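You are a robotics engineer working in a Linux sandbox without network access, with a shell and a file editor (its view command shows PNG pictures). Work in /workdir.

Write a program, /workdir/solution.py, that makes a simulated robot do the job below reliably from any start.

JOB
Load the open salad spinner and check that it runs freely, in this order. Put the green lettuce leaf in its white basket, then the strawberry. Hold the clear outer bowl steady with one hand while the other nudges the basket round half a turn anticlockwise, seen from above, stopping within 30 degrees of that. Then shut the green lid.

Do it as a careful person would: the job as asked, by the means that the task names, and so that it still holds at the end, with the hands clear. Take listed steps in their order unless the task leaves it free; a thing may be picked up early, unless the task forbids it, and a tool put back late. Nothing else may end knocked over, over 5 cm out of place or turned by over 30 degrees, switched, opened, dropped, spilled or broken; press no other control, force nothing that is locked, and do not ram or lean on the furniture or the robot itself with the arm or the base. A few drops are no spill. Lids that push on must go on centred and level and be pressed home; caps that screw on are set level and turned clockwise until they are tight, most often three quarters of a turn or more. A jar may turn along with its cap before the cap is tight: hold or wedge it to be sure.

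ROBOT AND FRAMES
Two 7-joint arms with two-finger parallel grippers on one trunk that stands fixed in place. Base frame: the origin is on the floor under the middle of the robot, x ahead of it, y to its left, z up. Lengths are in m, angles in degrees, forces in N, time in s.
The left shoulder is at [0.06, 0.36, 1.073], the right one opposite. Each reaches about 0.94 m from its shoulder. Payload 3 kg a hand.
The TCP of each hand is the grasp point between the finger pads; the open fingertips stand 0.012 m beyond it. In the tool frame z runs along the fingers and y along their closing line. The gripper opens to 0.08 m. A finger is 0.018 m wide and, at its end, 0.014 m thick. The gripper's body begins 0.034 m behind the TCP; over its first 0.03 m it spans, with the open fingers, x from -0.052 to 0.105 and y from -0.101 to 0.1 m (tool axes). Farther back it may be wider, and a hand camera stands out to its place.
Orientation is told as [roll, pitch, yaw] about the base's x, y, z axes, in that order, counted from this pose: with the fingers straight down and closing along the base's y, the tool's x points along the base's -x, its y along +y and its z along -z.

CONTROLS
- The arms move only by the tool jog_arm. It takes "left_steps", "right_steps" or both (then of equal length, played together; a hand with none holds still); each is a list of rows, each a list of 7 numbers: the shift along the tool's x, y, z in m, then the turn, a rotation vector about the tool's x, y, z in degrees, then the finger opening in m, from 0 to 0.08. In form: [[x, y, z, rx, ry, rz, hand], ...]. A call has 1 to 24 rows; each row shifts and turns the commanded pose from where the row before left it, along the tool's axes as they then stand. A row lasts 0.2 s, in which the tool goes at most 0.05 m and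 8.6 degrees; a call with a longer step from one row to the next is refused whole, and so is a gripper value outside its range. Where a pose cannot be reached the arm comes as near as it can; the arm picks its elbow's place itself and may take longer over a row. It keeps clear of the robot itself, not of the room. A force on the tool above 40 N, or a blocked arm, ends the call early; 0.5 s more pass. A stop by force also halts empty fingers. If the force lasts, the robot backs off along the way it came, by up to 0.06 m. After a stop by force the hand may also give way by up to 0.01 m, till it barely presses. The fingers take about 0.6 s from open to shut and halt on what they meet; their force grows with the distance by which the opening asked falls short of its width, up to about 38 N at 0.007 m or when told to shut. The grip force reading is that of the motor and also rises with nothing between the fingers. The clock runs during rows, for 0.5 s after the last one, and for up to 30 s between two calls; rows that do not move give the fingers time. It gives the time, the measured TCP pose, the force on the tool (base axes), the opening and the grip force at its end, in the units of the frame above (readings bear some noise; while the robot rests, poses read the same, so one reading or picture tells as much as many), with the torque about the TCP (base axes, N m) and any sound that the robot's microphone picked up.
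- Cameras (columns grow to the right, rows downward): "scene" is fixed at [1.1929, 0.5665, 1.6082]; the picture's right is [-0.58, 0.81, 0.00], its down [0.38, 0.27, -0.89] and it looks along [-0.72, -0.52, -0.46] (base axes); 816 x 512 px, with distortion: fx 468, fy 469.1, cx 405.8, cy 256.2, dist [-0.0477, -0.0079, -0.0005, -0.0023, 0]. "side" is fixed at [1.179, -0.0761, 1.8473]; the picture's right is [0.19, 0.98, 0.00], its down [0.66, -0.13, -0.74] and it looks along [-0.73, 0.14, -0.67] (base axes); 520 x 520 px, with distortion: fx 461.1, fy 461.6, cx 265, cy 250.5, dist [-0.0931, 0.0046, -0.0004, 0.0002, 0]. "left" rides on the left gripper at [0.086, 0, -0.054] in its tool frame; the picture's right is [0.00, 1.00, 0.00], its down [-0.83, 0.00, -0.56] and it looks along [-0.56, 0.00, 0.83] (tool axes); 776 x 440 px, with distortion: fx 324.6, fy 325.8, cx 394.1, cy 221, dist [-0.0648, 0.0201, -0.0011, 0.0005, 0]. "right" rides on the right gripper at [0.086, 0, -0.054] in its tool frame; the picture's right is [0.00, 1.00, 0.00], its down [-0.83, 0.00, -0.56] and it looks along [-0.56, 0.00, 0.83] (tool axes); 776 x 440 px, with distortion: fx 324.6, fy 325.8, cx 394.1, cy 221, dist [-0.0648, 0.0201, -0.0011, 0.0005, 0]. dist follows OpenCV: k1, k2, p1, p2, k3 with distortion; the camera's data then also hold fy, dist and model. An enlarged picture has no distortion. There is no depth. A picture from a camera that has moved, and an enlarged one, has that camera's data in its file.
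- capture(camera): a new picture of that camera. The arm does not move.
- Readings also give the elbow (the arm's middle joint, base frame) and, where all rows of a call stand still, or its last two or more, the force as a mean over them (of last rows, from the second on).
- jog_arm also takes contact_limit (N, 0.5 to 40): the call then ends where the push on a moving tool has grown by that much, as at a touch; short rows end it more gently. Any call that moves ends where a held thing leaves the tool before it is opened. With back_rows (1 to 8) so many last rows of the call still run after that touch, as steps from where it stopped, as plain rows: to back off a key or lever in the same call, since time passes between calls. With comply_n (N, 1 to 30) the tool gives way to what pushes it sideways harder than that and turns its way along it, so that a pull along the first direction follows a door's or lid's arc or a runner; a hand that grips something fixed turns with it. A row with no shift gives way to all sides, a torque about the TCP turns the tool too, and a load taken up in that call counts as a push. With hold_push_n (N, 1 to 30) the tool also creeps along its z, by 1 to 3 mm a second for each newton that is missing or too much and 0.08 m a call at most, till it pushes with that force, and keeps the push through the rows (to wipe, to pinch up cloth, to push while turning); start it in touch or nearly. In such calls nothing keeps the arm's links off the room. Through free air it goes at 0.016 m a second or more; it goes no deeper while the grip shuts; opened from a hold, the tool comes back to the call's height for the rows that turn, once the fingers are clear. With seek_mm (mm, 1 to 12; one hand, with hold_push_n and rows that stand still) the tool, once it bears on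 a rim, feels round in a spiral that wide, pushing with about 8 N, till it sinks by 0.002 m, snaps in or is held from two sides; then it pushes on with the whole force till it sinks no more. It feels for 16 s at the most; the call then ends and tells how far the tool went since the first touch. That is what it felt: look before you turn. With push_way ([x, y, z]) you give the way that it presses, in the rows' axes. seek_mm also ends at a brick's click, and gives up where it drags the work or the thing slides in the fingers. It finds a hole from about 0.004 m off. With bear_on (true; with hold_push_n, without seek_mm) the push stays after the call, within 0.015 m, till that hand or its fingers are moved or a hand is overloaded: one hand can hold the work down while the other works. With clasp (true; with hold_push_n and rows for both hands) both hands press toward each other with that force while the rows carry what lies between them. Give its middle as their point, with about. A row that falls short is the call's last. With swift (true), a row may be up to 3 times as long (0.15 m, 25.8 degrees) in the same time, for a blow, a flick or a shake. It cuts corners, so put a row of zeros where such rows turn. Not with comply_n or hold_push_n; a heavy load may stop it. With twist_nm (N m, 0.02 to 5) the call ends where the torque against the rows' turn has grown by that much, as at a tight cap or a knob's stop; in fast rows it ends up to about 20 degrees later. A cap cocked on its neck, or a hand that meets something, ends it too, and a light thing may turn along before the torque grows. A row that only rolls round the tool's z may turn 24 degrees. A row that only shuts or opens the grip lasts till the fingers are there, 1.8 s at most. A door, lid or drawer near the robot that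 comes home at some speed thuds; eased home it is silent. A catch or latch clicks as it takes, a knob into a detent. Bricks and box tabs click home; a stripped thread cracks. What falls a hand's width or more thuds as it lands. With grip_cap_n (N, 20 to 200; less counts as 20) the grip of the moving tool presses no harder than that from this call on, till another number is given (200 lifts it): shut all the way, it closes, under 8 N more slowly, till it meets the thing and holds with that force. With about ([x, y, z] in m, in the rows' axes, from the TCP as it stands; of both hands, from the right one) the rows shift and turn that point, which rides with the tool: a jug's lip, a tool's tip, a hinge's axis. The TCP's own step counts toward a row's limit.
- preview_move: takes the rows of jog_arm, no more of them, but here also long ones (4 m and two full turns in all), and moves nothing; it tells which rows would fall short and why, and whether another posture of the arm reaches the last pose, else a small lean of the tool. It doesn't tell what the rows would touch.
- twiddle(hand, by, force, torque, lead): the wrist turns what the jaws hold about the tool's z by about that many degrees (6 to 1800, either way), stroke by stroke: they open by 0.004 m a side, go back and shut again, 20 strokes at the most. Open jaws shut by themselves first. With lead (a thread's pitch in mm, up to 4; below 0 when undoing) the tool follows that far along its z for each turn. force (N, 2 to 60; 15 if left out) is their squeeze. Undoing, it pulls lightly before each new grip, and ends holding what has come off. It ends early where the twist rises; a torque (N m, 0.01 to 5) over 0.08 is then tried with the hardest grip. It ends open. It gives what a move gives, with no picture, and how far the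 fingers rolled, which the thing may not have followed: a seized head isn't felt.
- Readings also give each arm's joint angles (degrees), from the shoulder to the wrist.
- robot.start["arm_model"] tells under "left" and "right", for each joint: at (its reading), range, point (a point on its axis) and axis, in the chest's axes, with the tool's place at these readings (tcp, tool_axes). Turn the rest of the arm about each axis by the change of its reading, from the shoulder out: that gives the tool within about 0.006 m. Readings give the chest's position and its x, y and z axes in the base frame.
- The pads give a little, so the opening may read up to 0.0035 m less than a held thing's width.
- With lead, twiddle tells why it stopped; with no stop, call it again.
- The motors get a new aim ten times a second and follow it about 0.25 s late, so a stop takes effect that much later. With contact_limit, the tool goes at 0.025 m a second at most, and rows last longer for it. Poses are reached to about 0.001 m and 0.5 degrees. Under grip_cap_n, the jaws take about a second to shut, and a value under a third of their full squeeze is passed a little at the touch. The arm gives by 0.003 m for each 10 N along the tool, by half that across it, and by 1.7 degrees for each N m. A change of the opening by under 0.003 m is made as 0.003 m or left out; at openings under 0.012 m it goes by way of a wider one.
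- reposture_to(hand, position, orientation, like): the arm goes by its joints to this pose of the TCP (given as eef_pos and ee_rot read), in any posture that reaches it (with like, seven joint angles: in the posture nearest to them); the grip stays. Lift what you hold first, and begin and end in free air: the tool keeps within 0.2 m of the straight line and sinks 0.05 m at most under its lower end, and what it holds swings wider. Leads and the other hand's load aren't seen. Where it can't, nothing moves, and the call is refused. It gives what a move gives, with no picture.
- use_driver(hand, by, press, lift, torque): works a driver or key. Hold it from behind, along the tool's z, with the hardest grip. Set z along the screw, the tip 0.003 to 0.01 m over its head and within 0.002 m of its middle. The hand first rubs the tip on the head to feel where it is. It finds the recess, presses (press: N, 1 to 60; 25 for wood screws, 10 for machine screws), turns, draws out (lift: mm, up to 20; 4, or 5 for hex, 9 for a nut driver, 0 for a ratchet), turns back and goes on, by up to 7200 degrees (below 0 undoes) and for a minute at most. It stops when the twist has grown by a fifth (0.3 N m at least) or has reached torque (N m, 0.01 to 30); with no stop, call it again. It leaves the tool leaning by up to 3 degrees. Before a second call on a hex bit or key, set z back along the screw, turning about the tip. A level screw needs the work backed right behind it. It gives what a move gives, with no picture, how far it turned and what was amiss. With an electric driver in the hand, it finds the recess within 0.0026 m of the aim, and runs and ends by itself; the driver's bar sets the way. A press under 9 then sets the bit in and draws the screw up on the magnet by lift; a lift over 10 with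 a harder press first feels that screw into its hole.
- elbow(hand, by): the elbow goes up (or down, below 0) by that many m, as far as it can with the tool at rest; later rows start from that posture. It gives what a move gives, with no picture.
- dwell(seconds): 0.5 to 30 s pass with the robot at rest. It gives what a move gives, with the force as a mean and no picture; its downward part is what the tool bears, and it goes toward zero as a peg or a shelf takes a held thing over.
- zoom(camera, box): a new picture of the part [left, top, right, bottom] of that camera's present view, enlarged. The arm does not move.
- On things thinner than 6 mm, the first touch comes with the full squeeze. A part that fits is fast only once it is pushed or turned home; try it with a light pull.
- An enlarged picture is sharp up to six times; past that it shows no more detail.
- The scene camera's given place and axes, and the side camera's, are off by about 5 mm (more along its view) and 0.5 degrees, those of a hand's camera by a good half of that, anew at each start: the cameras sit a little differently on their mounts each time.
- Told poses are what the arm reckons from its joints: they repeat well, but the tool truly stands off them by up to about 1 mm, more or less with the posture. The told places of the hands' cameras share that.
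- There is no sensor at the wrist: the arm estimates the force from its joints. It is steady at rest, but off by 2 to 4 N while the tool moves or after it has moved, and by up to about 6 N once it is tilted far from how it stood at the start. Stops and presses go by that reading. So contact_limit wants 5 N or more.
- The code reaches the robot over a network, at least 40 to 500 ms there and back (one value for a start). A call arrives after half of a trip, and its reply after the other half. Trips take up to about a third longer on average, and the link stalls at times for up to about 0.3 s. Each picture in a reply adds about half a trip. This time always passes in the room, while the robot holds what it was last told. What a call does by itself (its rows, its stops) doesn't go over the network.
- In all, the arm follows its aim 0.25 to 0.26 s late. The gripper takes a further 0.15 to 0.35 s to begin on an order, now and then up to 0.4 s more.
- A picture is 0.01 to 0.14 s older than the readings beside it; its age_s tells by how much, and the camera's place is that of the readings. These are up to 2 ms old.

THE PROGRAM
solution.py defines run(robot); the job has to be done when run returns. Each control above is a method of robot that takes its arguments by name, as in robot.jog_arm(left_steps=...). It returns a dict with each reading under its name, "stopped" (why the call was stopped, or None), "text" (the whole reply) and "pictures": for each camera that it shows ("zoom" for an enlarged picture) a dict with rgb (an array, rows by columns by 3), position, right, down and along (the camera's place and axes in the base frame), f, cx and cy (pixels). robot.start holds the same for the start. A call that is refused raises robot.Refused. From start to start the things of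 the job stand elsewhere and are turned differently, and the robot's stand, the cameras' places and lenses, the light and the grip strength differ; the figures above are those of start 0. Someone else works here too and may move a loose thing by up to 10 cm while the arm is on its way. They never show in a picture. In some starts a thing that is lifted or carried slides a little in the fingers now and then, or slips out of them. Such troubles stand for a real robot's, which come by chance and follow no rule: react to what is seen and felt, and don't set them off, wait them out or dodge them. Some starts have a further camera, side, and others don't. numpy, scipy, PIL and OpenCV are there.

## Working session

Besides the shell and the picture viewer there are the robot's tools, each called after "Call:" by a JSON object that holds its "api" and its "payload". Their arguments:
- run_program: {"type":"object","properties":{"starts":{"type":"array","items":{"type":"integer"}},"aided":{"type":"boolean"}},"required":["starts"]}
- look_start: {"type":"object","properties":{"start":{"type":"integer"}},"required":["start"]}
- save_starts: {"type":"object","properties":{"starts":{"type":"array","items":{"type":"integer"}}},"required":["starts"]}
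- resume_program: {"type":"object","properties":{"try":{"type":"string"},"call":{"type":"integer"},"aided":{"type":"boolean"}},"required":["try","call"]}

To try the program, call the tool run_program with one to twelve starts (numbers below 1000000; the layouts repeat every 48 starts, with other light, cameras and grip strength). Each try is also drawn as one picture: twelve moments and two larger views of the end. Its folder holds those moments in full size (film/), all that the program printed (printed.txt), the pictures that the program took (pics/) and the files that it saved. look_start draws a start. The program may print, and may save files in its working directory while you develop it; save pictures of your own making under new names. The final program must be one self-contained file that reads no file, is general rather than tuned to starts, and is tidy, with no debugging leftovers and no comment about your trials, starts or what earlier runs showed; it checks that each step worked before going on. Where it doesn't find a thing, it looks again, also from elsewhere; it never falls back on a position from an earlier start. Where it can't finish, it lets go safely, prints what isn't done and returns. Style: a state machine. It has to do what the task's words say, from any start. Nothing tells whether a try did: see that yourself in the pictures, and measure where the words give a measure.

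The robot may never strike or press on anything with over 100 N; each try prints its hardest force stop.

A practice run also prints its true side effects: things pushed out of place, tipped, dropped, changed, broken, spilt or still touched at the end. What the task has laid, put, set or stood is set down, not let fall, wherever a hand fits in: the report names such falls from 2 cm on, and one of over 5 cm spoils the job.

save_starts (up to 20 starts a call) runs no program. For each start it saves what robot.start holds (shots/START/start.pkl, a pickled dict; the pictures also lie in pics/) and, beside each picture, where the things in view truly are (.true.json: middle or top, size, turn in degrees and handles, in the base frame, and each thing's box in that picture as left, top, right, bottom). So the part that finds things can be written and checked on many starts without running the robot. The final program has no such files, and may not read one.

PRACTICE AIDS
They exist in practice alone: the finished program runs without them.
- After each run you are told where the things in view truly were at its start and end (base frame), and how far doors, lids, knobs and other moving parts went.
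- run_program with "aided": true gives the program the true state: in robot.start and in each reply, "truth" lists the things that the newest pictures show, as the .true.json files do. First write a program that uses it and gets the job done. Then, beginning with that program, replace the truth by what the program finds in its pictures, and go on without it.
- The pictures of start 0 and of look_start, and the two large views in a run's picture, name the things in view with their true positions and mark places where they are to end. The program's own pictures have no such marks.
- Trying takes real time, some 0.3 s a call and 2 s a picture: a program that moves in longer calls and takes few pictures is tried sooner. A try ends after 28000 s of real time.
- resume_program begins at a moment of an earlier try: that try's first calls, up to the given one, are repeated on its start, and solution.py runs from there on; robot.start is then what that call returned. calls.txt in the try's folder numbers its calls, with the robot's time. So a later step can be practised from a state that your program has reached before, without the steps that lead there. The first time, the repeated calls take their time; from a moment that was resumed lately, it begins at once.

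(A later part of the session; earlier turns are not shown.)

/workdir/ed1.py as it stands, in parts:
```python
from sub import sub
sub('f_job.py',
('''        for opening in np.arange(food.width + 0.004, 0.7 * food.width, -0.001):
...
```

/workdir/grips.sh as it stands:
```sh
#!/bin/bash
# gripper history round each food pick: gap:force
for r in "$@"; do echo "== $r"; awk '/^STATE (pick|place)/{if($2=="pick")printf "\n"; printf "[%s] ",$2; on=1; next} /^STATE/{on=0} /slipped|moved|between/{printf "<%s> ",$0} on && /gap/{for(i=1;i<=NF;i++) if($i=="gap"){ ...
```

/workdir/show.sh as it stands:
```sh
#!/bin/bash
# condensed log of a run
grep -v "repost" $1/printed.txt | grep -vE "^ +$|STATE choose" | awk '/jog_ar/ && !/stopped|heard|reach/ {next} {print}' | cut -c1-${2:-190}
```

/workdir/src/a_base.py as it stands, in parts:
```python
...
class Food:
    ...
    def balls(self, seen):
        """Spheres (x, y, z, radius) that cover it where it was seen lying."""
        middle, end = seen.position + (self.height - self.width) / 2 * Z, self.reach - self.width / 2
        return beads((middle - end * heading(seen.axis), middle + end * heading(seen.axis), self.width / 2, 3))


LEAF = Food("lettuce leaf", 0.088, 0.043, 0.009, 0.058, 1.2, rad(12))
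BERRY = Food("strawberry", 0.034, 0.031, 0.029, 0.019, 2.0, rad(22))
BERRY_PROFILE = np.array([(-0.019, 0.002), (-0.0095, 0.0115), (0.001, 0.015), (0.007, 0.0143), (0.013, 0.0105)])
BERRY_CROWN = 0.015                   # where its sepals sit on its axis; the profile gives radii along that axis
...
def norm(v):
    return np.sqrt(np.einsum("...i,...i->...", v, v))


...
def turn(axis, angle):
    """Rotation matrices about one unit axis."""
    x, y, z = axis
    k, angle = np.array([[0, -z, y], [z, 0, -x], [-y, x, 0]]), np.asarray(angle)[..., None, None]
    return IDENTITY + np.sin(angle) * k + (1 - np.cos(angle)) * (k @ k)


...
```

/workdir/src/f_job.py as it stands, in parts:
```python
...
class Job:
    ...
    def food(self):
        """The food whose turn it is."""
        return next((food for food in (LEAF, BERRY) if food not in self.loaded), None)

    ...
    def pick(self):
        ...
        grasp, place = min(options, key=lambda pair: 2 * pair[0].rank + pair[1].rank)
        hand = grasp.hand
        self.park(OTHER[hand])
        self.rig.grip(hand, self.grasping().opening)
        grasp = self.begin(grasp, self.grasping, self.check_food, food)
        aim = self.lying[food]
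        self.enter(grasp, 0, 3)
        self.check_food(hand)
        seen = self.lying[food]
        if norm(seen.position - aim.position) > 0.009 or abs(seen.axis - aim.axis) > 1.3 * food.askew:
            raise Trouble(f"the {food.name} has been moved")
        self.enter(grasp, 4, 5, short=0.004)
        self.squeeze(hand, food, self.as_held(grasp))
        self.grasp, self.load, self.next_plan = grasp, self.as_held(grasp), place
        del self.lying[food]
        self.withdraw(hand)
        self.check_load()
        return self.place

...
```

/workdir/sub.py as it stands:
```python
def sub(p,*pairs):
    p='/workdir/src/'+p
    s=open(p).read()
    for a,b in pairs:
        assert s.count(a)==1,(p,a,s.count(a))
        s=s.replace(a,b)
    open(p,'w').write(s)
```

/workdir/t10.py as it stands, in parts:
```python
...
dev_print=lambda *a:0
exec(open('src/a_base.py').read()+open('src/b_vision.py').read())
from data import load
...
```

```bash
cd /workdir; cp solution.py tmp/dev_042.py; ./grips.sh runs/042_start*; grep -B5 -A1 -E "^[a-z_]+: " runs/042_start*/printed.txt | cut -c10-230; grep -hE "food straw|plan grasping" runs/042_start{16,19,23}/printed.txt | cut -c1-200
```

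```text
== runs/042_start15

[pick] 43.2:0.7 48.3:0.0 45.2:0.0 42.5:2.0 42.5:1.8 [place] r42.5:1.2 r42.5:1.2 42.5:1.5 
[pick] <pick: the strawberry has been moved> 
[pick] 28.6:1.1 33.3:0.2 30.3:0.1 27.9:1.6 32.6:0.1 29.9:0.0 27.5:2.9 27.5:2.5 [place] r27.5:2.8 r27.5:2.4 r27.5:3.3 r27.5:3.1 r27.5:2.4 27.5:2.5 39.4:0.1 39.4:0.0 
== runs/042_start16

[pick] 43.4:0.9 48.4:0.0 45.4:0.1 42.9:1.3 42.9:1.2 [place] r42.9:1.1 r42.9:1.3 42.9:1.6 
[pick] 29.6:1.2 34.6:0.0 31.6:0.0 29.3:1.6 34.3:0.0 31.3:0.0 29.1:1.9 29.1:1.8 [place] r29.1:0.9 r29.1:1.6 29.1:1.9 41.1:0.1 41.1:0.0 
== runs/042_start19

[pick] 43.2:0.6 48.0:0.1 45.2:0.0 42.4:1.8 42.4:1.2 [place] r42.4:1.6 r42.4:1.4 r42.4:1.7 42.4:1.7 
[pick] 29.2:1.2 34.2:0.1 31.2:0.0 28.8:1.9 33.8:0.0 30.8:0.1 28.4:2.7 28.4:2.3 [place] r28.4:2.4 r28.4:2.4 28.4:2.6 40.4:0.1 40.4:0.0 
== runs/042_start20

[pick] <pick: the lettuce leaf has been moved> 
[pick] <pick: the lettuce leaf has been moved> 
[pick] 41.4:1.6 41.4:1.5 [place] r41.4:0.9 r41.4:0.7 41.4:0.7 
[pick] 29.2:0.8 34.1:0.1 31.1:0.0 28.6:1.7 33.5:0.0 30.5:0.1 28.1:2.2 28.1:2.7 [place] r28.1:1.8 r28.1:2.7 r28.1:2.3 r28.1:2.1 28.1:2.2 40.1:0.0 40.1:0.0 
== runs/042_start22

[pick] 43.2:0.7 48.2:0.0 45.1:0.1 42.7:1.6 42.7:1.8 [place] r42.7:1.5 r42.7:1.4 r42.7:1.7 42.7:1.5 
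[pick] <pick: the strawberry has been moved> 
[pick] 29.0:0.9 34.1:0.0 31.0:0.0 28.3:1.9 33.4:0.1 30.5:0.0 28.1:2.5 28.1:3.4 [place] r28.1:2.5 r28.1:2.9 r28.1:2.7 r28.1:2.7 28.1:2.4 40.1:0.1 40.1:0.0 
== runs/042_start23

[pick] 43.4:0.6 48.4:0.1 45.4:0.2 42.8:1.6 42.8:0.6 [place] r42.8:1.5 r42.8:1.4 42.8:1.7 
[pick] 29.2:0.5 34.2:0.0 31.2:0.1 28.6:1.5 33.6:0.0 30.6:0.1 28.2:2.4 28.2:2.3 [place] r28.2:2.2 r28.2:2.9 28.2:1.9 40.2:0.1 40.2:0.0 
start15/printed.txt-    food strawberry [0.6041 0.3621] 65 w 0.86 eyes 1 ERR [ 0.1 -0.9] -3
start15/printed.txt-    plan grasping left cost 0.96 fault 0.0000 [-0.188 -0.015 -0.104  0.    -0.007  0.007  0.001] [-17.  -2.  14. 129.   5.  48.  48.]
start15/printed.txt-        78.1 left jog_ar at [0.6004 0.364  0.9559] off [ 0.1  0.  -0.5] F [-1.8 -0.1  1.6] gap 0.0598/0.0590 0.1 N 
start15/printed.txt-        truth strawberry ([0.587, 0.417, 0.914], 162.0, 0)
start15/printed.txt-    food strawberry [0.5885 0.4071] 40 w 0.11 eyes 1 ERR [ 1.5 -9.9] -32
start15/printed.txt:pick: the strawberry has been moved
start15/printed.txt-STATE recover 78.1

start20/printed.txt-        17.6 right repost at [ 0.7402 -0.4218  1.0178] off [ 0.2 -0.4 -0.2] F [-0.8 -0.7  1.2] gap 0.0800/0.0800 0.1 N 
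start20/printed.txt-    food lettuce leaf [ 0.7554 -0.4679] 72 w 0.82 eyes 1 ERR [ -2.6 -14.9] 3
start20/printed.txt-    plan grasping right cost 4.80 fault 0.0006 [-2.916 -0.348  0.     0.    -0.001 -0.018  0.001] [ -8.  28.   9.  88. -26.  68. 106.]
start20/printed.txt-        22.3 right jog_ar at [ 0.7566 -0.4541  0.9482] off [-0.1 -0.1 -0. ] F [-1.6 -0.1  0.8] gap 0.0800/0.0800 0.1 N 
start20/printed.txt-    food lettuce leaf [ 0.7543 -0.4586] 65 w 0.84 eyes 1 ERR [-3.7 -5.6] -4
start20/printed.txt:pick: the lettuce leaf has been moved
start20/printed.txt-STATE recover 22.3

start20/printed.txt-        38.4 right repost at [ 0.744  -0.4238  1.0171] off [ 0.4 -0.4  0.1] F [-1.2 -0.6  0. ] gap 0.0800/0.0800 0.0 N 
start20/printed.txt-    food lettuce leaf [ 0.7548 -0.4674] 71 w 0.82 eyes 1 ERR [ -3.2 -14.4] 2
start20/printed.txt-    plan grasping right cost 4.73 fault 0.0004 [ 3.353 -0.37   0.    -0.001  0.002 -0.016  0.   ] [ -8.  29.  10.  87. -28.  70. 108.]
start20/printed.txt-        43.0 right jog_ar at [ 0.756  -0.454   0.9484] off [-0.3 -0.3  0.3] F [-1.6 -0.4  1. ] gap 0.0800/0.0800 0.1 N 
start20/printed.txt-    food lettuce leaf [ 0.7542 -0.456 ] 64 w 0.85 eyes 1 ERR [-3.8 -3. ] -5
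start20/printed.txt:pick: the lettuce leaf has been moved
start20/printed.txt-STATE recover 43.0

start22/printed.txt-    food strawberry [0.677  0.3983] -95 w 0.86 eyes 1 ERR [ 1.  -0.7] -1
start22/printed.txt-    plan grasping left cost 1.67 fault 0.0000 [-3.364  0.057 -0.151  0.    -0.004  0.006  0.   ] [-19.   8.  13. 116.   6.  49.  62.]
start22/printed.txt-        89.6 left jog_ar at [0.6721 0.4019 0.9573] off [ 0.1 -0.4  0.4] F [-0.8 -0.7  0.7] gap 0.0600/0.0590 0.1 N 
start22/printed.txt-        truth strawberry ([0.683, 0.481, 0.914], 174.0, 0)
start22/printed.txt-    food strawberry [0.6833 0.4765] -115 w 0.92 eyes 1 ERR [ 0.3 -4.5] -19
start22/printed.txt:pick: the strawberry has been moved
start22/printed.txt-STATE recover 89.6
    food strawberry [0.7523 0.4413] 0 w 4.44 eyes 4 ERR [-1.7 -3.7] 26
    plan grasping right cost 0.34 fault 0.0000 [-0.016  0.035  0.    -0.    -0.002  0.004  0.   ] [ 25.  -0.  -6. 126.  -0.  56.  -1.]
    plan grasping right cost 0.14 fault 0.0000 [-0.016  0.035  0.    -0.    -0.002  0.004  0.   ] [ 15.   0.   4. 125.  -0.  57.  -0.]
    plan grasping left cost 0.46 fault 0.0000 [ 0.372 -0.099 -0.004  0.    -0.001  0.001  0.004] [-26.  25.  23.  94. -13.  58.  22.]
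    food strawberry [0.7551 0.4438] -25 w 0.90 eyes 1 ERR [ 1.1 -1.2] 1
    plan grasping left cost 1.54 fault 0.0000 [ 0.224 -0.4    0.085  0.    -0.003  0.     0.002] [-24.  13.  17. 118.  -1.  27. -18.]
    food strawberry [0.756  0.4436] -25 w 0.93 eyes 1 ERR [ 2.  -1.4] 1
    plan grasping left cost 1.41 fault 0.0000 [ 0.224 -0.4    0.085  0.    -0.003  0.     0.002] [-24.  13.  17. 117.  -2.  27. -18.]
    food strawberry [0.756  0.4439] -25 w 0.97 eyes 1 ERR [ 2.  -1.1] 1
    food strawberry [0.8898 0.3451] 0 w 4.16 eyes 4 ERR [2.8 2.1] -49
    plan grasping right cost 1.04 fault 0.0000 [ 0.09  -0.005  0.    -0.     0.006  0.002  0.013] [-21.  27.  28.  93. -14.  63.  63.]
    plan grasping right cost 0.60 fault 0.0000 [ 0.09  -0.005  0.    -0.     0.006  0.002  0.013] [-19.  27.  25.  93. -13.  63.  62.]
    plan grasping left cost 0.66 fault 0.0000 [ 0.349 -0.205  0.007  0.     0.003 -0.006  0.007] [ -0.  49.   7.  55. -11.  66.  27.]
    food strawberry [0.8883 0.343 ] 50 w 0.86 eyes 1 ERR [1.3 0. ] 1
    plan grasping left cost 0.68 fault 0.0000 [-0.091 -0.317 -0.041  0.    -0.002 -0.001  0.003] [10. 44. -9. 65. -7. 58. 52.]
    food strawberry [0.8881 0.3435] 50 w 0.88 eyes 1 ERR [1.1 0.5] 1
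    plan grasping left cost 0.58 fault 0.0000 [-0.091 -0.317 -0.041  0.    -0.002 -0.001  0.003] [11. 44. -9. 65. -7. 58. 52.]
    food strawberry [0.8874 0.3436] 50 w 0.96 eyes 1 ERR [0.4 0.6] 1
    food strawberry [0.7105 0.4436] 0 w 2.19 eyes 3 ERR [ 3.5 -6.4] 6
    plan grasping right cost 0.32 fault 0.0000 [0.007 0.056 0.    0.    0.003 0.002 0.001] [ 19.   2.  -7. 123.   2.  58.  34.]
    plan grasping right cost 0.12 fault 0.0000 [0.007 0.056 0.    0.    0.003 0.002 0.001] [ 12.   2.  -0. 123.   2.  58.  34.]
    plan grasping left cost 0.41 fault 0.0000 [ 0.427 -0.08   0.001  0.    -0.003 -0.001  0.   ] [-18.  18.  12. 102.  -6.  56.  22.]
    food strawberry [0.7057 0.4505] -10 w 0.87 eyes 1 ERR [-1.3  0.5] -4
    plan grasping left cost 0.88 fault 0.0000 [ 0.149 -0.348  0.053  0.    -0.004  0.     0.003] [-12.   7.   4. 124.  -0.  29.  -9.]
    food strawberry [0.7044 0.4504] -10 w 0.93 eyes 1 ERR [-2.6  0.4] -4
    plan grasping left cost 0.73 fault 0.0000 [ 0.149 -0.348  0.053  0.    -0.004  0.     0.003] [-12.   6.   4. 125.  -0.  29.  -9.]
    food strawberry [0.7049 0.4498] 0 w 0.95 eyes 1 ERR [-2.1 -0.2] 6
```

```bash
cd /workdir; export OMP_NUM_THREADS=1 OPENBLAS_NUM_THREADS=1; cat > ed2.py <<'EOF'
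from sub import sub
sub('a_base.py',
('''self.width / 2, 3))
''','''self.width / 2, 3))

    def has_moved(self, before, now):
        along, across, _ = np.abs((now.position - before.position) @ turn(Z, before.axis))
        return along > max(0.2 * self.length, 0.009) or across > 0.009 or abs(now.axis - before.axis) > 1.3 * self.askew
'''))
sub('f_job.py',
('''        seen = self.lying[food]
        if norm(seen.position - aim.position) > 0.009 or abs(seen.axis - aim.axis) > 1.3 * food.askew:
''','''        if food.has_moved(aim, self.lying[food]):
'''))
EOF
python ed2.py && python build.py; cp solution.py tmp/dev_043.py
```

```text
1542 lines
```

Call:
{"api": "run_program", "payload": {"starts": [49,50,53,54,55,65,66,69], "aided": true}}

```text
start 49: the program ran to its end; ended at 279 s after 155 calls; force stops 0; side effects: none; picture: runs/043_start49/film.png
truly, at the start (base frame, m): lettuce leaf middle [0.637, -0.223, 0.904], turned -78.0 degrees; salad spinner basket top [0.706, 0.12, 0.916], turned -90.0 degrees; strawberry middle [0.541, 0.183, 0.914], turned -139.0 degrees; salad spinner middle [0.713, 0.12, 0.964], turned -90.0 degrees; salad spinner basket middle [0.706, 0.12, 0.947], turned to 0.0 degrees (shut 0.0, open 360.0); salad spinner lid middle [0.879, 0.12, 1.158], turned to 105.0 degrees (shut 0.0, open 105.0)
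truly, at the end (base frame, m): lettuce leaf middle [0.678, 0.094, 0.92], turned -115.0 degrees; strawberry middle [0.706, 0.162, 0.93], turned 109.0 degrees; salad spinner middle [0.712, 0.119, 0.964], turned -92.0 degrees; salad spinner basket middle [0.704, 0.12, 0.947], turned to 176.7 degrees (shut 0.0, open 360.0); salad spinner lid middle [0.702, 0.12, 1.029], turned to -0.0 degrees (shut 0.0, open 105.0)
truly, parts that move: salad spinner basket turns from 0 (shut) to 360 (open) degrees: 0 at the start, 0 to 0.1 on the way, 0.1 at the end; salad spinner lid turns from 0 (shut) to 105 (open) degrees: 105 at the start, -0 to 105 on the way, -0 at the end; salad spinner crank turns from 0 (shut) to 360 (open) degrees: 0 at the start, 0 to 0.4 on the way, 0.4 at the end; cutlery top drawer slides from 0 (shut) to 380 (open) mm: 0 at the start, 0 to 0 on the way, 0 at the end; cutlery second drawer slides from 0 (shut) to 380 (open) mm: 0 at the start, 0 to 0 on the way, 0 at the end; salad spinner basket turns from 0 (shut) to 360 (open) degrees: 0.1 at the start, 0 to 175.9 on the way, 175.9 at the end; soda maker vent button slides from 0 (shut) to 3 (open) mm: -0 at the start, -0 to -0 on the way, -0 at the end; soda maker ram slides from -2 (shut) to 51 (open) mm: 0 at the start, 0 to 0 on the way, 0 at the end
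 left repost at [0.6775 0.1183 1.3023] off [ 0.5 -0.1 -0. ] F [-0.5  1.1 -0.8] gap 0.0585/0.0588 0.1 N 
    lid angle 0.0
STATE retire 272.0
       274.4 left repost at [0.6271 0.4105 1.365 ] off [-0.2  0.8  0.1] F [-0.5 -0.4  0.4] gap 0.0585/0.0588 0.2 N 
       276.6 left repost at [0.4461 0.5906 1.4217] off [-0.3 -0.1 -0.5] F [ 0.5  0.1 -0.5] gap 0.0585/0.0588 0.0 N 
       278.8 left repost at [0.2368 0.6141 1.4674] off [-0.6 -0.   0.4] F [-0.7  0.2  1.1] gap 0.0585/0.0588 0.1 N 
The job is done.
                                                                                                                                                                                                                                                                                                                                                                                                                                                                                                                                                                                                                                                                                                                                                                                                                                                                                                                                                                                                                                                                                                                                                                                                                                                                                                                                                                                                                                                                                                                                                                                                                                                                                                                                                                                                                                                                                                                                                                      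      
STATES survey pick place inspect pick place inspect hold nudge inspect shut check_lid retire

start 50: the program ran to its end; ended at 342 s after 184 calls; force stops 0; side effects: none; picture: runs/043_start50/film.png
truly, at the start (base frame, m): lettuce leaf middle [0.543, -0.353, 0.904], turned -79.0 degrees; salad spinner basket top [0.653, 0.162, 0.916], turned 116.0 degrees; strawberry middle [0.583, 0.387, 0.914], turned 49.0 degrees; salad spinner middle [0.646, 0.159, 0.964], turned 116.0 degrees; salad spinner basket middle [0.653, 0.162, 0.947], turned to -0.0 degrees (shut 0.0, open 360.0); salad spinner lid middle [0.498, 0.086, 1.158], turned to 105.0 degrees (shut 0.0, open 105.0); salad spinner crank middle [0.466, 0.07, 1.103], turned to -0.0 degrees (shut 0.0, open 360.0)
truly, at the end (base frame, m): lettuce leaf middle [0.651, 0.199, 0.92], turned -83.0 degrees; salad spinner basket top [0.651, 0.165, 0.916], turned -62.0 degrees; strawberry middle [0.684, 0.149, 0.93], turned -23.0 degrees; salad spinner middle [0.645, 0.162, 0.964], turned 115.0 degrees; salad spinner basket middle [0.651, 0.165, 0.947], turned to 182.3 degrees (shut 0.0, open 360.0); salad spinner lid middle [0.653, 0.166, 1.029], turned to -0.0 degrees (shut 0.0, open 105.0)
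truly, parts that move: salad spinner basket turns from 0 (shut) to 360 (open) degrees: -0 at the start, -0.1 to -0 on the way, -0.1 at the end; salad spinner lid turns from 0 (shut) to 105 (open) degrees: 105 at the start, -0 to 105 on the way, -0 at the end; salad spinner crank turns from 0 (shut) to 360 (open) degrees: -0 at the start, -0 to -0 on the way, -0 at the end; cutlery top drawer slides from 0 (shut) to 380 (open) mm: 0 at the start, 0 to 0 on the way, 0 at the end; cutlery second drawer slides from 0 (shut) to 380 (open) mm: 0 at the start, 0 to 0 on the way, 0 at the end; salad spinner basket turns from 0 (shut) to 360 (open) degrees: 0 at the start, -0.2 to 182.3 on the way, 182.3 at the end; salad spinner basket turns from 0 (shut) to 360 (open) degrees: 151.1 at the start, 151.1 to 181.7 on the way, 181.7 at the end; salad spinner basket turns from 0 (shut) to 360 (open) degrees: 182.2 at the start, 182.2 to 182.2 on the way, 182.2 at the end
lan looking left cost 0.53 fault 0.0000 [ 1.641  0.228 -1.653  0.375] [ 16.  18.  12.  61. -25. 107. -74.]
       336.4 left repost at [0.6424 0.19   1.3089] off [-0.3 -0.4 -0.2] F [-0.4  2.1 -2.2] gap 0.0618/0.0620 0.2 N 
    lid angle 0.0
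STATE retire 336.4
       339.1 left repost at [0.5006 0.5147 1.4096] off [ 0.6 -0.6 -0. ] F [-1.   0.4 -0.6] gap 0.0618/0.0620 0.0 N 
       341.9 left repost at [0.2379 0.6139 1.4673] off [ 0.3 -0.   0.1] F [0.5 1.5 0.1] gap 0.0618/0.0620 0.1 N 
The job is done.
                                                                                                                                                                                                                                                                                                                                                                                                                                                                                                                                                                                                                                                                                                                                                                                                                                                                                                                                                                                                                                                                                                                                                                                                                                                                                                                                                                                                                                                                                                                                                                                                                                                                                                                                                                                                                                                                                                                                                                            
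STATES survey pick place inspect pick place inspect hold nudge inspect shut check_lid retire

start 53: the program ran to its end; ended at 309 s after 177 calls; force stops 0; side effects: none; picture: runs/043_start53/film.png
truly, at the start (base frame, m): lettuce leaf middle [0.535, -0.169, 0.904], turned -31.0 degrees; salad spinner basket top [0.633, 0.054, 0.916], turned -106.0 degrees; strawberry middle [0.805, 0.341, 0.914], turned 140.0 degrees; salad spinner middle [0.64, 0.052, 0.964], turned -106.0 degrees; salad spinner basket middle [0.633, 0.054, 0.947], turned to 0.0 degrees (shut 0.0, open 360.0); salad spinner lid middle [0.799, 0.006, 1.158], turned to 105.0 degrees (shut 0.0, open 105.0)
truly, at the end (base frame, m): lettuce leaf middle [0.628, 0.011, 0.92], turned 66.0 degrees; salad spinner middle [0.634, 0.051, 0.964], turned -106.0 degrees; salad spinner basket middle [0.627, 0.053, 0.947], turned to 175.7 degrees (shut 0.0, open 360.0); salad spinner lid middle [0.625, 0.054, 1.029], turned to -0.0 degrees (shut 0.0, open 105.0)
truly, parts that move: salad spinner basket turns from 0 (shut) to 360 (open) degrees: 0 at the start, -0.2 to 0 on the way, -0.2 at the end; salad spinner lid turns from 0 (shut) to 105 (open) degrees: 105 at the start, -0 to 105 on the way, -0 at the end; salad spinner crank turns from 0 (shut) to 360 (open) degrees: 0 at the start, 0 to 0.1 on the way, 0 at the end; basin cupboard left door turns from 0 (shut) to 102 (open) degrees: 0 at the start, 0 to 0 on the way, 0 at the end; cutlery top drawer slides from 0 (shut) to 380 (open) mm: 0 at the start, 0 to 0 on the way, 0 at the end; salad spinner basket turns from 0 (shut) to 360 (open) degrees: -0.3 at the start, -0.7 to 175.7 on the way, 175.7 at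 the end; salad spinner basket turns from 0 (shut) to 360 (open) degrees: -0.4 at the start, -0.4 to -0.4 on the way, -0.4 at the end; soda maker locking bolt slides from 0 (shut) to 22 (open) mm: 0 at the start, 0 to 0 on the way, 0 at the end
.3312] off [ 0.1  0.3 -0.3] F [ 0.1  0.2 -0.5] gap 0.0580/0.0580 0.1 N 
    lid angle 2.0
STATE retire 302.7
       305.1 right repost at [ 0.6544 -0.2771  1.3875] off [-0.4 -0.5  0.1] F [-0.4 -1.9 -1.6] gap 0.0580/0.0580 0.1 N 
       307.2 right repost at [ 0.487  -0.5362  1.4372] off [-0.3 -0.2 -0.3] F [ 1.9  0.3 -0.4] gap 0.0580/0.0580 0.1 N 
       309.4 right repost at [ 0.2379 -0.614   1.4666] off [-0.1 -0.2 -0.4] F [-0.2 -1.3 -0.8] gap 0.0580/0.0580 0.0 N 
The job is done.
                                                                                                                                                                                                                                                                                                                                                                                                                                                                                                                                                                                                                                                                                                                                                                                                                                                                                                                                                                                                                                                                                                                                                                                                                                                                                                                                                                                                                                                                                                                                                                                                                                                                                                                                     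                                                                                                                                                                                                                                       
STATES survey pick place inspect pick recover survey pick place inspect hold nudge inspect shut check_lid retire

start 54: the program ran to its end; ended at 336 s after 192 calls; force stops 0; side effects: none; picture: runs/043_start54/film.png
truly, at the start (base frame, m): lettuce leaf middle [0.746, -0.283, 0.904], turned -88.0 degrees; salad spinner basket top [0.623, -0.04, 0.916], turned 171.0 degrees; strawberry middle [0.536, 0.235, 0.914], turned -175.0 degrees; salad spinner middle [0.622, -0.047, 0.964], turned 171.0 degrees; salad spinner basket middle [0.623, -0.04, 0.947], turned to 0.0 degrees (shut 0.0, open 360.0); salad spinner lid middle [0.597, -0.211, 1.158], turned to 105.0 degrees (shut 0.0, open 105.0)
truly, at the end (base frame, m): lettuce leaf middle [0.619, -0.005, 0.92], turned 101.0 degrees; salad spinner middle [0.619, -0.045, 0.964], turned 171.0 degrees; salad spinner basket middle [0.621, -0.037, 0.947], turned to 181.8 degrees (shut 0.0, open 360.0); salad spinner lid middle [0.621, -0.035, 1.029], turned to -0.0 degrees (shut 0.0, open 105.0); food dehydrator heat dial middle [0.11, 0.866, 1.137], turned to 0.0 degrees (shut 0.0, open 180.0)
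truly, parts that move: salad spinner basket turns from 0 (shut) to 360 (open) degrees: 0 at the start, 0 to 0 on the way, -0 at the end; salad spinner lid turns from 0 (shut) to 105 (open) degrees: 105 at the start, -0 to 105 on the way, -0 at the end; salad spinner crank turns from 0 (shut) to 360 (open) degrees: -0 at the start, -0 to 0.2 on the way, 0.2 at the end; bottle capper ram slides from -2 (shut) to 54 (open) mm: -0 at the start, -0 to -0 on the way, -0 at the end; soda maker vent button slides from 0 (shut) to 3 (open) mm: -0 at the start, -0 to -0 on the way, -0 at the end; soda maker ram slides from -2 (shut) to 51 (open) mm: 0 at the start, 0 to 0 on the way, 0 at the end; soda maker lever turns from 0 (shut) to 100 (open) degrees: 0 at the start, 0 to 0 on the way, 0 at the end; soda maker gas button slides from 0 (shut) to 3 (open) mm: -0 at the start, -0 to -0 on the way, -0 at the end
6445 -0.0461  1.3183] off [-0.3 -0.4  0.2] F [ 0.3 -0.7 -0.1] gap 0.0619/0.0619 0.0 N 
    lid angle 0.0
STATE retire 329.9
       331.8 right repost at [ 0.6154 -0.3606  1.3883] off [-0.2 -1.1  0.3] F [-0.5  0.   0. ] gap 0.0619/0.0619 0.1 N 
       333.8 right repost at [ 0.4451 -0.5633  1.4374] off [-0.7  0.1 -0.3] F [ 0.2 -0.2 -0.3] gap 0.0619/0.0619 0.0 N 
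       335.6 right repost at [ 0.2376 -0.614   1.4677] off [-0.  -0.2  0.6] F [ 0.5 -0.5 -0.7] gap 0.0619/0.0619 0.1 N 
The job is done.
                                                                                                                                                                                                                                                                                                                                                                                                                                                                                                                                                                                                                                                                                                                                                                                                                                                                                                                                                                                                                                                                                                                                                                                                                                                                                                                                                                                                                                                                                                                                                                                                                                                                                                                                                                                                                                                                                                                                                                            
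STATES survey seek pick place inspect pick place inspect hold nudge inspect shut check_lid retire

start 55: the program ran to its end; ended at 353 s after 173 calls; force stops 0; side effects: none; picture: runs/043_start55/film.png
truly, at the start (base frame, m): lettuce leaf middle [0.683, -0.415, 0.904], turned -78.0 degrees; salad spinner basket top [0.807, 0.116, 0.916], turned 83.0 degrees; strawberry middle [0.793, 0.397, 0.914], turned 125.0 degrees; salad spinner middle [0.8, 0.117, 0.964], turned 83.0 degrees; salad spinner basket middle [0.807, 0.116, 0.947], turned to 0.0 degrees (shut 0.0, open 360.0); salad spinner lid middle [0.636, 0.139, 1.158], turned to 105.0 degrees (shut 0.0, open 105.0)
truly, at the end (base frame, m): lettuce leaf middle [0.837, 0.154, 0.92], turned -166.0 degrees; strawberry middle [0.825, 0.108, 0.93], turned 153.0 degrees; salad spinner middle [0.803, 0.117, 0.964], turned 82.0 degrees; salad spinner basket middle [0.811, 0.116, 0.947], turned to 178.0 degrees (shut 0.0, open 360.0); salad spinner lid middle [0.813, 0.116, 1.029], turned to -0.0 degrees (shut 0.0, open 105.0); food dehydrator heat dial middle [0.21, 0.916, 1.137], turned to 0.0 degrees (shut 0.0, open 180.0)
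truly, parts that move: salad spinner basket turns from 0 (shut) to 360 (open) degrees: 0 at the start, -0.2 to 0 on the way, -0.2 at the end; salad spinner lid turns from 0 (shut) to 105 (open) degrees: 105 at the start, -0 to 105 on the way, -0 at the end; food dehydrator heat dial turns from 0 (shut) to 180 (open) degrees: 0 at the start, 0 to 0 on the way, 0 at the end; salad spinner crank turns from 0 (shut) to 360 (open) degrees: -0 at the start, -0.1 to -0 on the way, -0.1 at the end; cutlery top drawer slides from 0 (shut) to 380 (open) mm: 0 at the start, 0 to 0 on the way, 0 at the end; soda maker locking bolt slides from 0 (shut) to 22 (open) mm: 0 at the start, 0 to 0 on the way, 0 at the end; food dehydrator door turns from 0 (shut) to 110 (open) degrees: 0 at the start, 0 to 0 on the way, 0 at the end; cutlery second drawer slides from 0 (shut) to 380 (open) mm: 0 at the start, 0 to 0 on the way, 0 at the end

STATE retire 344.7
       347.6 left repost at [0.6945 0.4315 1.3956] off [-0.3  0.3  0.2] F [ 1.5  0.1 -0.3] gap 0.0618/0.0620 0.0 N 
       349.9 left repost at [0.4738 0.6056 1.4477] off [ 0.  -0.1  0.2] F [ 1.1  0.9 -0.3] gap 0.0618/0.0620 0.1 N 
       352.2 left repost at [0.2373 0.6148 1.467 ] off [-0.4  0.7 -0.2] F [ 1.1  0.4 -1.3] gap 0.0618/0.0620 0.1 N 
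       353.1 right repost at [ 0.2383 -0.614   1.4675] off [ 0.2 -0.4  0.2] F [ 0.   0.3 -0.1] gap 0.0000/0.0000 18.3 N 
The job is done.
                                                                                                                                                                                                                                                                                                                                                                                                                                                                                                                                                                                                                                                                                                                                                                                                                                                                                                                                                                                                                                                                                                                                                                                                                                                                                                                                                                                                                                                                                                                                                                                                                                                                                                                                                                                                                                                                                                                                                                            
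STATES survey pick place inspect pick place inspect hold nudge inspect shut check_lid retire

start 65: the program ran to its end; ended at 286 s after 174 calls; force stops 0; side effects: none; picture: runs/043_start65/film.png
truly, at the start (base frame, m): lettuce leaf middle [0.565, -0.283, 0.904], turned 68.0 degrees; salad spinner basket top [0.725, 0.033, 0.916], turned -18.0 degrees; strawberry middle [0.938, 0.303, 0.914], turned 102.0 degrees; salad spinner middle [0.727, 0.04, 0.964], turned -18.0 degrees; salad spinner basket middle [0.725, 0.033, 0.947], turned to 0.0 degrees (shut 0.0, open 360.0); salad spinner lid middle [0.778, 0.198, 1.158], turned to 105.0 degrees (shut 0.0, open 105.0)
truly, at the end (base frame, m): lettuce leaf middle [0.759, 0.048, 0.92], turned 30.0 degrees; salad spinner basket top [0.725, 0.033, 0.916], turned -18.0 degrees; strawberry middle [1.011, 0.309, 0.914], turned 103.0 degrees; salad spinner middle [0.727, 0.04, 0.964], turned -18.0 degrees; salad spinner basket middle [0.725, 0.033, 0.947], turned to -0.0 degrees (shut 0.0, open 360.0); salad spinner lid middle [0.778, 0.198, 1.158], turned to 105.0 degrees (shut 0.0, open 105.0)
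truly, parts that move: salad spinner basket turns from 0 (shut) to 360 (open) degrees: 0 at the start, 0 to 0 on the way, -0 at the end; salad spinner lid turns from 0 (shut) to 105 (open) degrees: 105 at the start, 105 to 105 on the way, 105 at the end; salad spinner crank turns from 0 (shut) to 360 (open) degrees: -0 at the start, -0 to -0 on the way, -0 at the end; cutlery top drawer slides from 0 (shut) to 380 (open) mm: 0 at the start, 0 to 0 on the way, 0 at the end; butter churn crank turns from 0 (shut) to 360 (open) degrees: 0 at the start, 0 to 0 on the way, 0 at the end; butter churn paddle turns from 0 (shut) to 360 (open) degrees: 0 at the start, 0 to 0 on the way, 0 at the end; soda maker ram slides from -2 (shut) to 51 (open) mm: 0 at the start, 0 to 0 on the way, 0 at the end; soda maker gas valve turns from 0 (shut) to 180 (open) degrees: 0 at the start, 0 to 0 on the way, 0 at the end
133 1.4672] off [-0.1 -0.5  0.1] F [ 0.  -1.1  0.8] gap 0.0707/0.0706 0.2 N 
       285.7 right repost at [ 0.2378 -0.6142  1.4668] off [-0.1 -0.2 -0.4] F [-0.5  0.2 -0.2] gap 0.0546/0.0545 0.1 N 
Not done: putting the strawberry in the basket, turning the basket, shutting the lid.
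                                                                                                                                                                                                                                                                                                                                                                                                                                                                                                                                                                                                                                                                                                                                                                                                                                                                                                                                                                                                                                                                                                                                                                                                                                                                                                                                                                                                                                                                                                                                                                                                                                                                                                                                                                                                                                                                                                                                                                            
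STATES survey pick place inspect pick recover survey seek pick recover survey seek pick recover survey seek pick recover survey seek pick recover survey seek pick recover survey seek pick recover survey seek pick recover survey seek pick recover survey seek pick recover survey seek pick recover survey seek give_up

start 66: the program ran to its end; ended at 460 s after 212 calls; force stops 0; side effects: strawberry broken; picture: runs/043_start66/film.png
truly, at the start (base frame, m): lettuce leaf middle [0.71, 0.287, 0.904], turned -121.0 degrees; salad spinner basket top [0.452, 0.463, 0.916], turned 19.0 degrees; strawberry middle [0.325, 0.733, 0.914], turned -48.0 degrees; salad spinner middle [0.449, 0.47, 0.964], turned 19.0 degrees; salad spinner basket middle [0.452, 0.463, 0.947], turned to -0.0 degrees (shut 0.0, open 360.0); salad spinner lid middle [0.395, 0.626, 1.158], turned to 105.0 degrees (shut 0.0, open 105.0)
truly, at the end (base frame, m): lettuce leaf middle [0.475, 0.483, 0.92], turned 54.0 degrees; salad spinner basket top [0.451, 0.461, 0.916], turned -164.0 degrees; strawberry middle [0.47, 0.451, 0.929], turned 156.0 degrees; salad spinner middle [0.449, 0.468, 0.964], turned 19.0 degrees; salad spinner basket middle [0.451, 0.461, 0.947], turned to 176.8 degrees (shut 0.0, open 360.0); salad spinner lid middle [0.452, 0.459, 1.029], turned to -0.0 degrees (shut 0.0, open 105.0)
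truly, parts that move: salad spinner basket turns from 0 (shut) to 360 (open) degrees: -0 at the start, -0.1 to -0 on the way, -0.1 at the end; salad spinner lid turns from 0 (shut) to 105 (open) degrees: 105 at the start, -0 to 105 on the way, -0 at the end; salad spinner crank turns from 0 (shut) to 360 (open) degrees: -0 at the start, -0 to -0 on the way, -0 at the end; cutlery top drawer slides from 0 (shut) to 380 (open) mm: 0 at the start, 0 to 0 on the way, 0 at the end; salad spinner basket turns from 0 (shut) to 360 (open) degrees: -0.1 at the start, -0.2 to 176.9 on the way, 176.9 at the end; soda maker locking bolt slides from 0 (shut) to 22 (open) mm: 0 at the start, 0 to 0 on the way, 0 at the end; salad spinner basket turns from 0 (shut) to 360 (open) degrees: 176.8 at the start, 176.8 to 176.8 on the way, 176.8 at the end; salad spinner basket turns from 0 (shut) to 360 (open) degrees: 176.8 at the start, 176.8 to 176.8 on the way, 176.8 at the end
ff [-0.3 -0.2  0.2] F [-0.8  0.4 -0.8] gap 0.0620/0.0619 0.1 N 
       454.3 left repost at [0.4365 0.4561 1.3183] off [-0.2  0.   0.5] F [ 1.  -0.3  0.3] gap 0.0620/0.0619 0.0 N 
    lid angle 0.0
STATE retire 454.3
       457.2 left repost at [0.3493 0.5689 1.3948] off [ 0.1 -0.1  0. ] F [-0.1 -0.8 -1. ] gap 0.0620/0.0619 0.1 N 
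       459.4 left repost at [0.2381 0.6133 1.4676] off [ 0.3 -0.6  0.5] F [ 0.5  0.7 -0.2] gap 0.0620/0.0619 0.0 N 
The job is done.
                                                                                                                                                                                                                                                                                                                                                                                                                                                                                                                                                                                                                                                                                                                                                                                                                                                                                                                                                                                                                                                                                                                                                                                                                                                                                                                                                                                                                                                                                                                                                                                                                                                                                                                                                                                                                                                                                                                                                                            
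STATES survey pick recover survey pick place inspect pick recover survey pick place inspect hold nudge inspect shut check_lid retire

start 69: the program ran to its end; ended at 341 s after 183 calls; force stops 0; side effects: none; picture: runs/043_start69/film.png
truly, at the start (base frame, m): lettuce leaf middle [0.733, -0.27, 0.904], turned -46.0 degrees; salad spinner basket top [0.655, 0.193, 0.916], turned 9.0 degrees; strawberry middle [0.741, 0.407, 0.914], turned 150.0 degrees; salad spinner middle [0.654, 0.201, 0.964], turned 9.0 degrees; salad spinner basket middle [0.655, 0.193, 0.947], turned to -0.0 degrees (shut 0.0, open 360.0); salad spinner lid middle [0.628, 0.364, 1.158], turned to 105.0 degrees (shut 0.0, open 105.0); salad spinner crank middle [0.622, 0.399, 1.103], turned to -0.0 degrees (shut 0.0, open 360.0)
truly, at the end (base frame, m): salad spinner basket top [0.654, 0.194, 0.916], turned -173.0 degrees; strawberry middle [0.689, 0.148, 0.929], turned -44.0 degrees; salad spinner middle [0.653, 0.201, 0.964], turned 9.0 degrees; salad spinner basket middle [0.654, 0.194, 0.947], turned to 177.4 degrees (shut 0.0, open 360.0); salad spinner lid middle [0.655, 0.192, 1.029], turned to -0.0 degrees (shut 0.0, open 105.0)
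truly, parts that move: salad spinner basket turns from 0 (shut) to 360 (open) degrees: -0 at the start, -0 to 177.6 on the way, 177.5 at the end; salad spinner lid turns from 0 (shut) to 105 (open) degrees: 105 at the start, -0 to 105 on the way, -0 at the end; salad spinner crank turns from 0 (shut) to 360 (open) degrees: -0 at the start, -0 to 0.1 on the way, 0.1 at the end; cutlery top drawer slides from 0 (shut) to 380 (open) mm: 0 at the start, 0 to 0 on the way, 0 at the end; food dehydrator heat dial turns from 0 (shut) to 180 (open) degrees: 0 at the start, 0 to 0 on the way, 0 at the end; food dehydrator door turns from 0 (shut) to 110 (open) degrees: 0 at the start, 0 to 0 on the way, 0 at the end; salad spinner basket turns from 0 (shut) to 360 (open) degrees: 148.4 at the start, 148.2 to 177.9 on the way, 177.8 at the end; salad spinner basket turns from 0 (shut) to 360 (open) degrees: 177.4 at the start, 177.4 to 177.4 on the way, 177.4 at the end
ff [-0.2  0.   0.8] F [ 1.8 -1.4  0. ] gap 0.0619/0.0619 0.0 N 
    lid angle 0.0
STATE retire 334.3
       337.0 left repost at [0.5935 0.4548 1.3817] off [ 0.8 -0.8  0. ] F [ 0.7 -1.2  0.1] gap 0.0619/0.0619 0.2 N 
       339.7 left repost at [0.4175 0.5994 1.4324] off [-0.   0.5 -0. ] F [ 1.3 -1.1 -0.5] gap 0.0619/0.0619 0.1 N 
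       341.4 left repost at [0.2371 0.6137 1.4676] off [-0.5 -0.4  0.5] F [ 2.2 -0.3 -0.3] gap 0.0619/0.0619 0.0 N 
The job is done.
                                                                                                                                                                                                                                                                                                                                                                                                                                                                                                                                                                                                                                                                                                                                                                                                                                                                                                                                                                                                                                                                                                                                                                                                                                                                                                                                                                                                                                                                                                                                                                                                                                                                                                                                                                                                                                                                                                                                                                            
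STATES survey pick place inspect pick recover survey pick recover survey pick place inspect hold nudge inspect shut check_lid retire
```

```bash
cd /workdir; ./grips.sh runs/043_start*; ./show.sh runs/043_start65 200 | sed -n '20,75p'
```

```text
== runs/043_start49

[pick] 43.1:0.7 48.2:0.0 45.1:0.1 42.8:0.9 47.9:0.1 44.8:0.1 42.6:1.6 42.6:1.9 [place] r42.6:1.9 r42.3:1.6 r42.3:1.8 42.3:1.5 
[pick] 39.8:0.3 37.0:0.1 33.9:0.1 38.9:0.1 35.8:0.1 32.8:0.1 37.8:0.0 35.0:0.1 31.9:0.0 37.0:0.1 33.9:0.1 30.8:0.1 35.8:0.0 32.8:0.1 30.0:0.0 35.0:0.1 31.9:0.0 29.1:1.1 34.2:0.0 31.1:0.0 28.6:1.5 33.6:0.0 30.8:0.0 28.3:2.0 33.3:0.0 30.5:0.0 28.3:1.8 28.3:2.2 [place] r28.3:2.4 r28.3:2.0 r28.3:1.7 28.3:2.0 40.3:0.0 40.3:0.0 
== runs/043_start50

[pick] 41.3:1.1 46.4:0.0 43.5:0.1 41.0:2.1 40.8:1.6 [place] r41.0:1.6 r41.0:1.9 r40.8:1.6 r40.8:1.5 r40.8:1.2 40.8:2.2 
[pick] 29.2:0.7 34.0:0.1 31.1:0.0 28.6:1.9 33.5:0.1 30.5:0.1 28.4:2.3 28.4:2.8 [place] r28.4:1.9 r28.4:2.4 r28.4:2.4 28.4:2.3 40.5:0.1 40.5:0.1 
== runs/043_start53

[pick] 43.3:0.7 48.3:0.0 45.2:0.1 42.8:1.6 42.8:1.8 [place] r42.8:1.9 r42.8:1.7 42.8:1.9 
[pick] 29.1:0.6 34.0:0.1 31.2:0.0 28.5:1.8 33.4:0.0 30.6:0.2 28.1:1.8 33.1:0.1 30.0:0.0 27.7:4.0 27.2:0.1(thud) 27.2:0.1 <pick: the strawberry has slipped out> 
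[pick] 29.3:1.0 34.4:0.0 31.4:0.0 28.7:1.9 33.6:0.0 30.8:0.0 28.3:2.9 28.3:3.0 [place] r28.3:3.3 r28.3:3.5 28.3:2.9 40.3:0.0 40.3:0.0 
== runs/043_start54

[pick] 41.3:0.5 46.3:0.0 43.3:0.1 41.0:1.6 41.0:0.5 [place] r41.0:0.9 r41.0:1.9 r41.0:1.4 r41.0:1.8 r41.0:1.9 r41.0:1.3 r41.0:1.3 41.0:1.6 
[pick] 29.0:0.4 34.1:0.1 30.9:0.1 28.6:2.2 28.6:1.5 [place] r28.6:2.1 r28.6:1.5 28.6:1.4 40.6:0.0 40.6:0.1 
== runs/043_start55

[pick] 43.2:0.8 48.1:0.2 45.1:0.1 42.4:1.4 42.4:0.7 [place] r42.4:0.9 r42.4:0.8 r42.4:0.8 r42.4:1.2 42.4:1.0 
[pick] 28.9:0.3 34.0:0.0 31.1:0.1 28.4:1.4 33.5:0.1 30.5:0.1 28.1:2.0 32.9:0.1 30.0:0.2 27.8:2.4 27.8:2.9 [place] r27.8:3.4 r27.8:3.1 27.8:2.8 39.7:0.1 39.7:0.0 
== runs/043_start65

[pick] 43.4:0.8 48.4:0.1 45.3:0.0 42.8:1.2 48.0:0.1 45.0:0.1 42.5:2.1 42.5:1.8 [place] r42.5:1.8 r42.5:2.3 42.5:1.9 
[pick] <pick: the strawberry has been moved> 
[pick] 
[pick] 
[pick] 
[pick] 
[pick] 
[pick] 
[pick] 
[pick] 
[pick] 
[pick] 
== runs/043_start66

[pick] <pick: the lettuce leaf has been moved> 
[pick] 47.2:0.3 44.1:0.1 49.1:0.0 46.0:0.0 43.3:0.5 48.4:0.2 45.2:0.0 42.5:1.3 42.5:1.2 [place] r42.5:0.8 r42.5:1.3 42.5:0.9 
[pick] 30.0:0.6 34.7:0.0 32.0:0.1 29.3:0.8 34.3:0.1 31.6:0.0 29.3:0.9 34.3:0.1 31.2:0.0 28.9:1.6 33.9:0.0 30.8:0.1 25.0:13.0 28.1:0.0 <pick: the strawberry has slipped out> 
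[pick] 26.5:0.9 31.6:0.1 28.5:0.0 26.1:0.7 31.2:0.0 28.1:0.0 26.1:1.7 26.1:2.4 [place] r26.1:1.5 r26.1:1.7 r26.1:1.6 r26.1:1.9 26.1:1.2 37.8:0.1 37.8:0.0 
== runs/043_start69

[pick] 42.7:1.0 47.5:0.0 44.6:0.0 42.2:1.4 42.2:1.6 [place] r42.2:1.2 r42.2:1.4 r42.2:1.5 r42.0:1.5 42.0:1.8 
[pick] 
[pick] 
[pick] 34.3:1.1 39.4:0.0 36.2:0.1 33.8:2.0 38.9:0.1 36.0:0.0 33.6:2.0 38.6:0.1 35.8:0.0 33.6:2.8 33.6:2.0 [place] r33.6:2.6 r33.6:2.4 r33.6:2.4 r33.6:2.1 r33.6:1.7 r33.6:2.3 r33.6:2.3 33.6:2.3 45.6:0.0 45.6:0.1 
    plan looking right cost 0.54 fault 0.0000 [ 1.779  0.083 -1.463  0.287] [23. 34. -1. 68. 30. 71. 98.]
        truth leaf ([0.759, 0.048, 0.92], 30.0, 0)
    ring score 0.66
    spinner [0.7252 0.0334] 71.8 ERR [0.2 0.4] -0.5
    lid score 0.12
    spinner [0.7252 0.0334] 71.8 ERR [0.2 0.4] -0.5
    contents ['1.14', '0.00'] turned 0 true -0.0
STATE pick 69.1
    plan grasping left cost 3.94 fault 0.0004 [ 2.698  0.839  0.019  0.    -0.013 -0.019  0.   ] [ -49.   63.   62.   88.  -54.   18. -185.]
    plan placing left cost 1.49 fault 0.0005 [-2.652  0.086  0.287  0.004 -0.002  0.96 ] [ -12.   43.   55.   79.  -35.   59. -109.]
    food strawberry [0.9379 0.3007] 15 w 0.96 eyes 1 ERR [-0.1 -2.3] 3
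    plan grasping left cost 5.68 fault 0.0004 [ 2.586  0.85   0.154  0.    -0.012 -0.027  0.   ] [ -50.   62.   61.   89.  -48.   16. -185.]
        truth strawberry ([1.011, 0.309, 0.914], 103.0, 0)
    food strawberry [1.0087 0.3065] 15 w 0.91 eyes 1 ERR [-2.3 -2.5] 2
pick: the strawberry has been moved
STATE recover 97.5
STATE survey 101.6
    spinner score 1.05
    spinner [0.7252 0.0334] 71.8 ERR [0.2 0.4] -0.5
STATE seek 101.6
    plan looking left cost 0.64 fault 0.0000 [-0.981  0.077  2.319  0.357] [ -37.   42.   82.   91.  -43.   54. -179.]
    ring score 0.35
    spinner [0.7235 0.0313] 71.8 ERR [-1.5 -1.7] -0.5
    lid score 0.20
    spinner [0.7235 0.0313] 71.8 ERR [-1.5 -1.7] -0.5
    contents ['1.12', '0.00'] turned 0 true -0.0
    plan looking left cost 1.23 fault 0.0000 [ 2.72   0.18  -3.136  0.498] [ -22.   53.   67.   38.  -58.   63. -164.]
    food strawberry [1.0129 0.3068] 0 w 0.99 eyes 1 ERR [ 1.9 -2.2] -13
STATE pick 117.9
    plan grasping left cost 6.26 fault 0.0286 [-3.143  1.014  0.134  0.     0.043 -0.016  0.035] [ -22.   69.   40.   54.  -57.   11. -157.]
    plan grasping right cost 6.62 fault 0.2793 [ 0.85  -1.01   0.124  0.    -0.025  0.051  0.017] [ 22.  59.  24.  60.   9.  12. -39.]
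pick: the strawberry is out of reach
STATE recover 117.9
STATE survey 117.9
    spinner score 1.10
    spinner [0.7235 0.0313] 71.8 ERR [-1.5 -1.7] -0.5
STATE seek 117.9
    plan looking left cost 0.63 fault 0.0000 [ 0.129  0.086 -2.875  0.42 ] [ -10.   36.   67.   68.  -60.   82. -115.]
    ring score 0.20
    spinner [0.7231 0.0307] 71.8 ERR [-1.9 -2.3] -0.5
    lid score 0.35
    spinner [0.7231 0.0307] 72.0 ERR [-1.9 -2.3] -0.4
    contents ['0.97', '0.00'] turned 0 true -0.0
    plan looking left cost 1.18 fault 0.0000 [-3.527  0.189 -3.09   0.509] [ -18.   49.   53.   37.  -46.   61. -163.]
    food strawberry [1.0134 0.3067] 0 w 0.99 eyes 1 ERR [ 2.4 -2.3] -13
STATE pick 135.8
    plan grasping left cost 5.87 fault 0.0333 [-3.35   1.025 -0.018  0.     0.038 -0.033  0.026] [ -22.   65.   36.   59.  -45.    7. -171.]
    plan grasping right cost 5.57 fault 0.2849 [ 0.244 -0.924  0.122  0.     0.012 -0.029  0.012] [ 41.  57. -12.  63.  -7.   9.  30.]
pick: the strawberry is out of reach
STATE recover 135.8
STATE survey 135.8
    spinner score 1.09
    spinner [0.7231 0.0307] 72.0 ERR [-1.9 -2.3] -0.4
STATE seek 135.8
    plan looking left cost 0.63 fault 0.0000 [0.304 0.089 3.502 0.42 ] [  -5.   35.   61.   66.  -58.   84. -111.]
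    ring score 0.48
```

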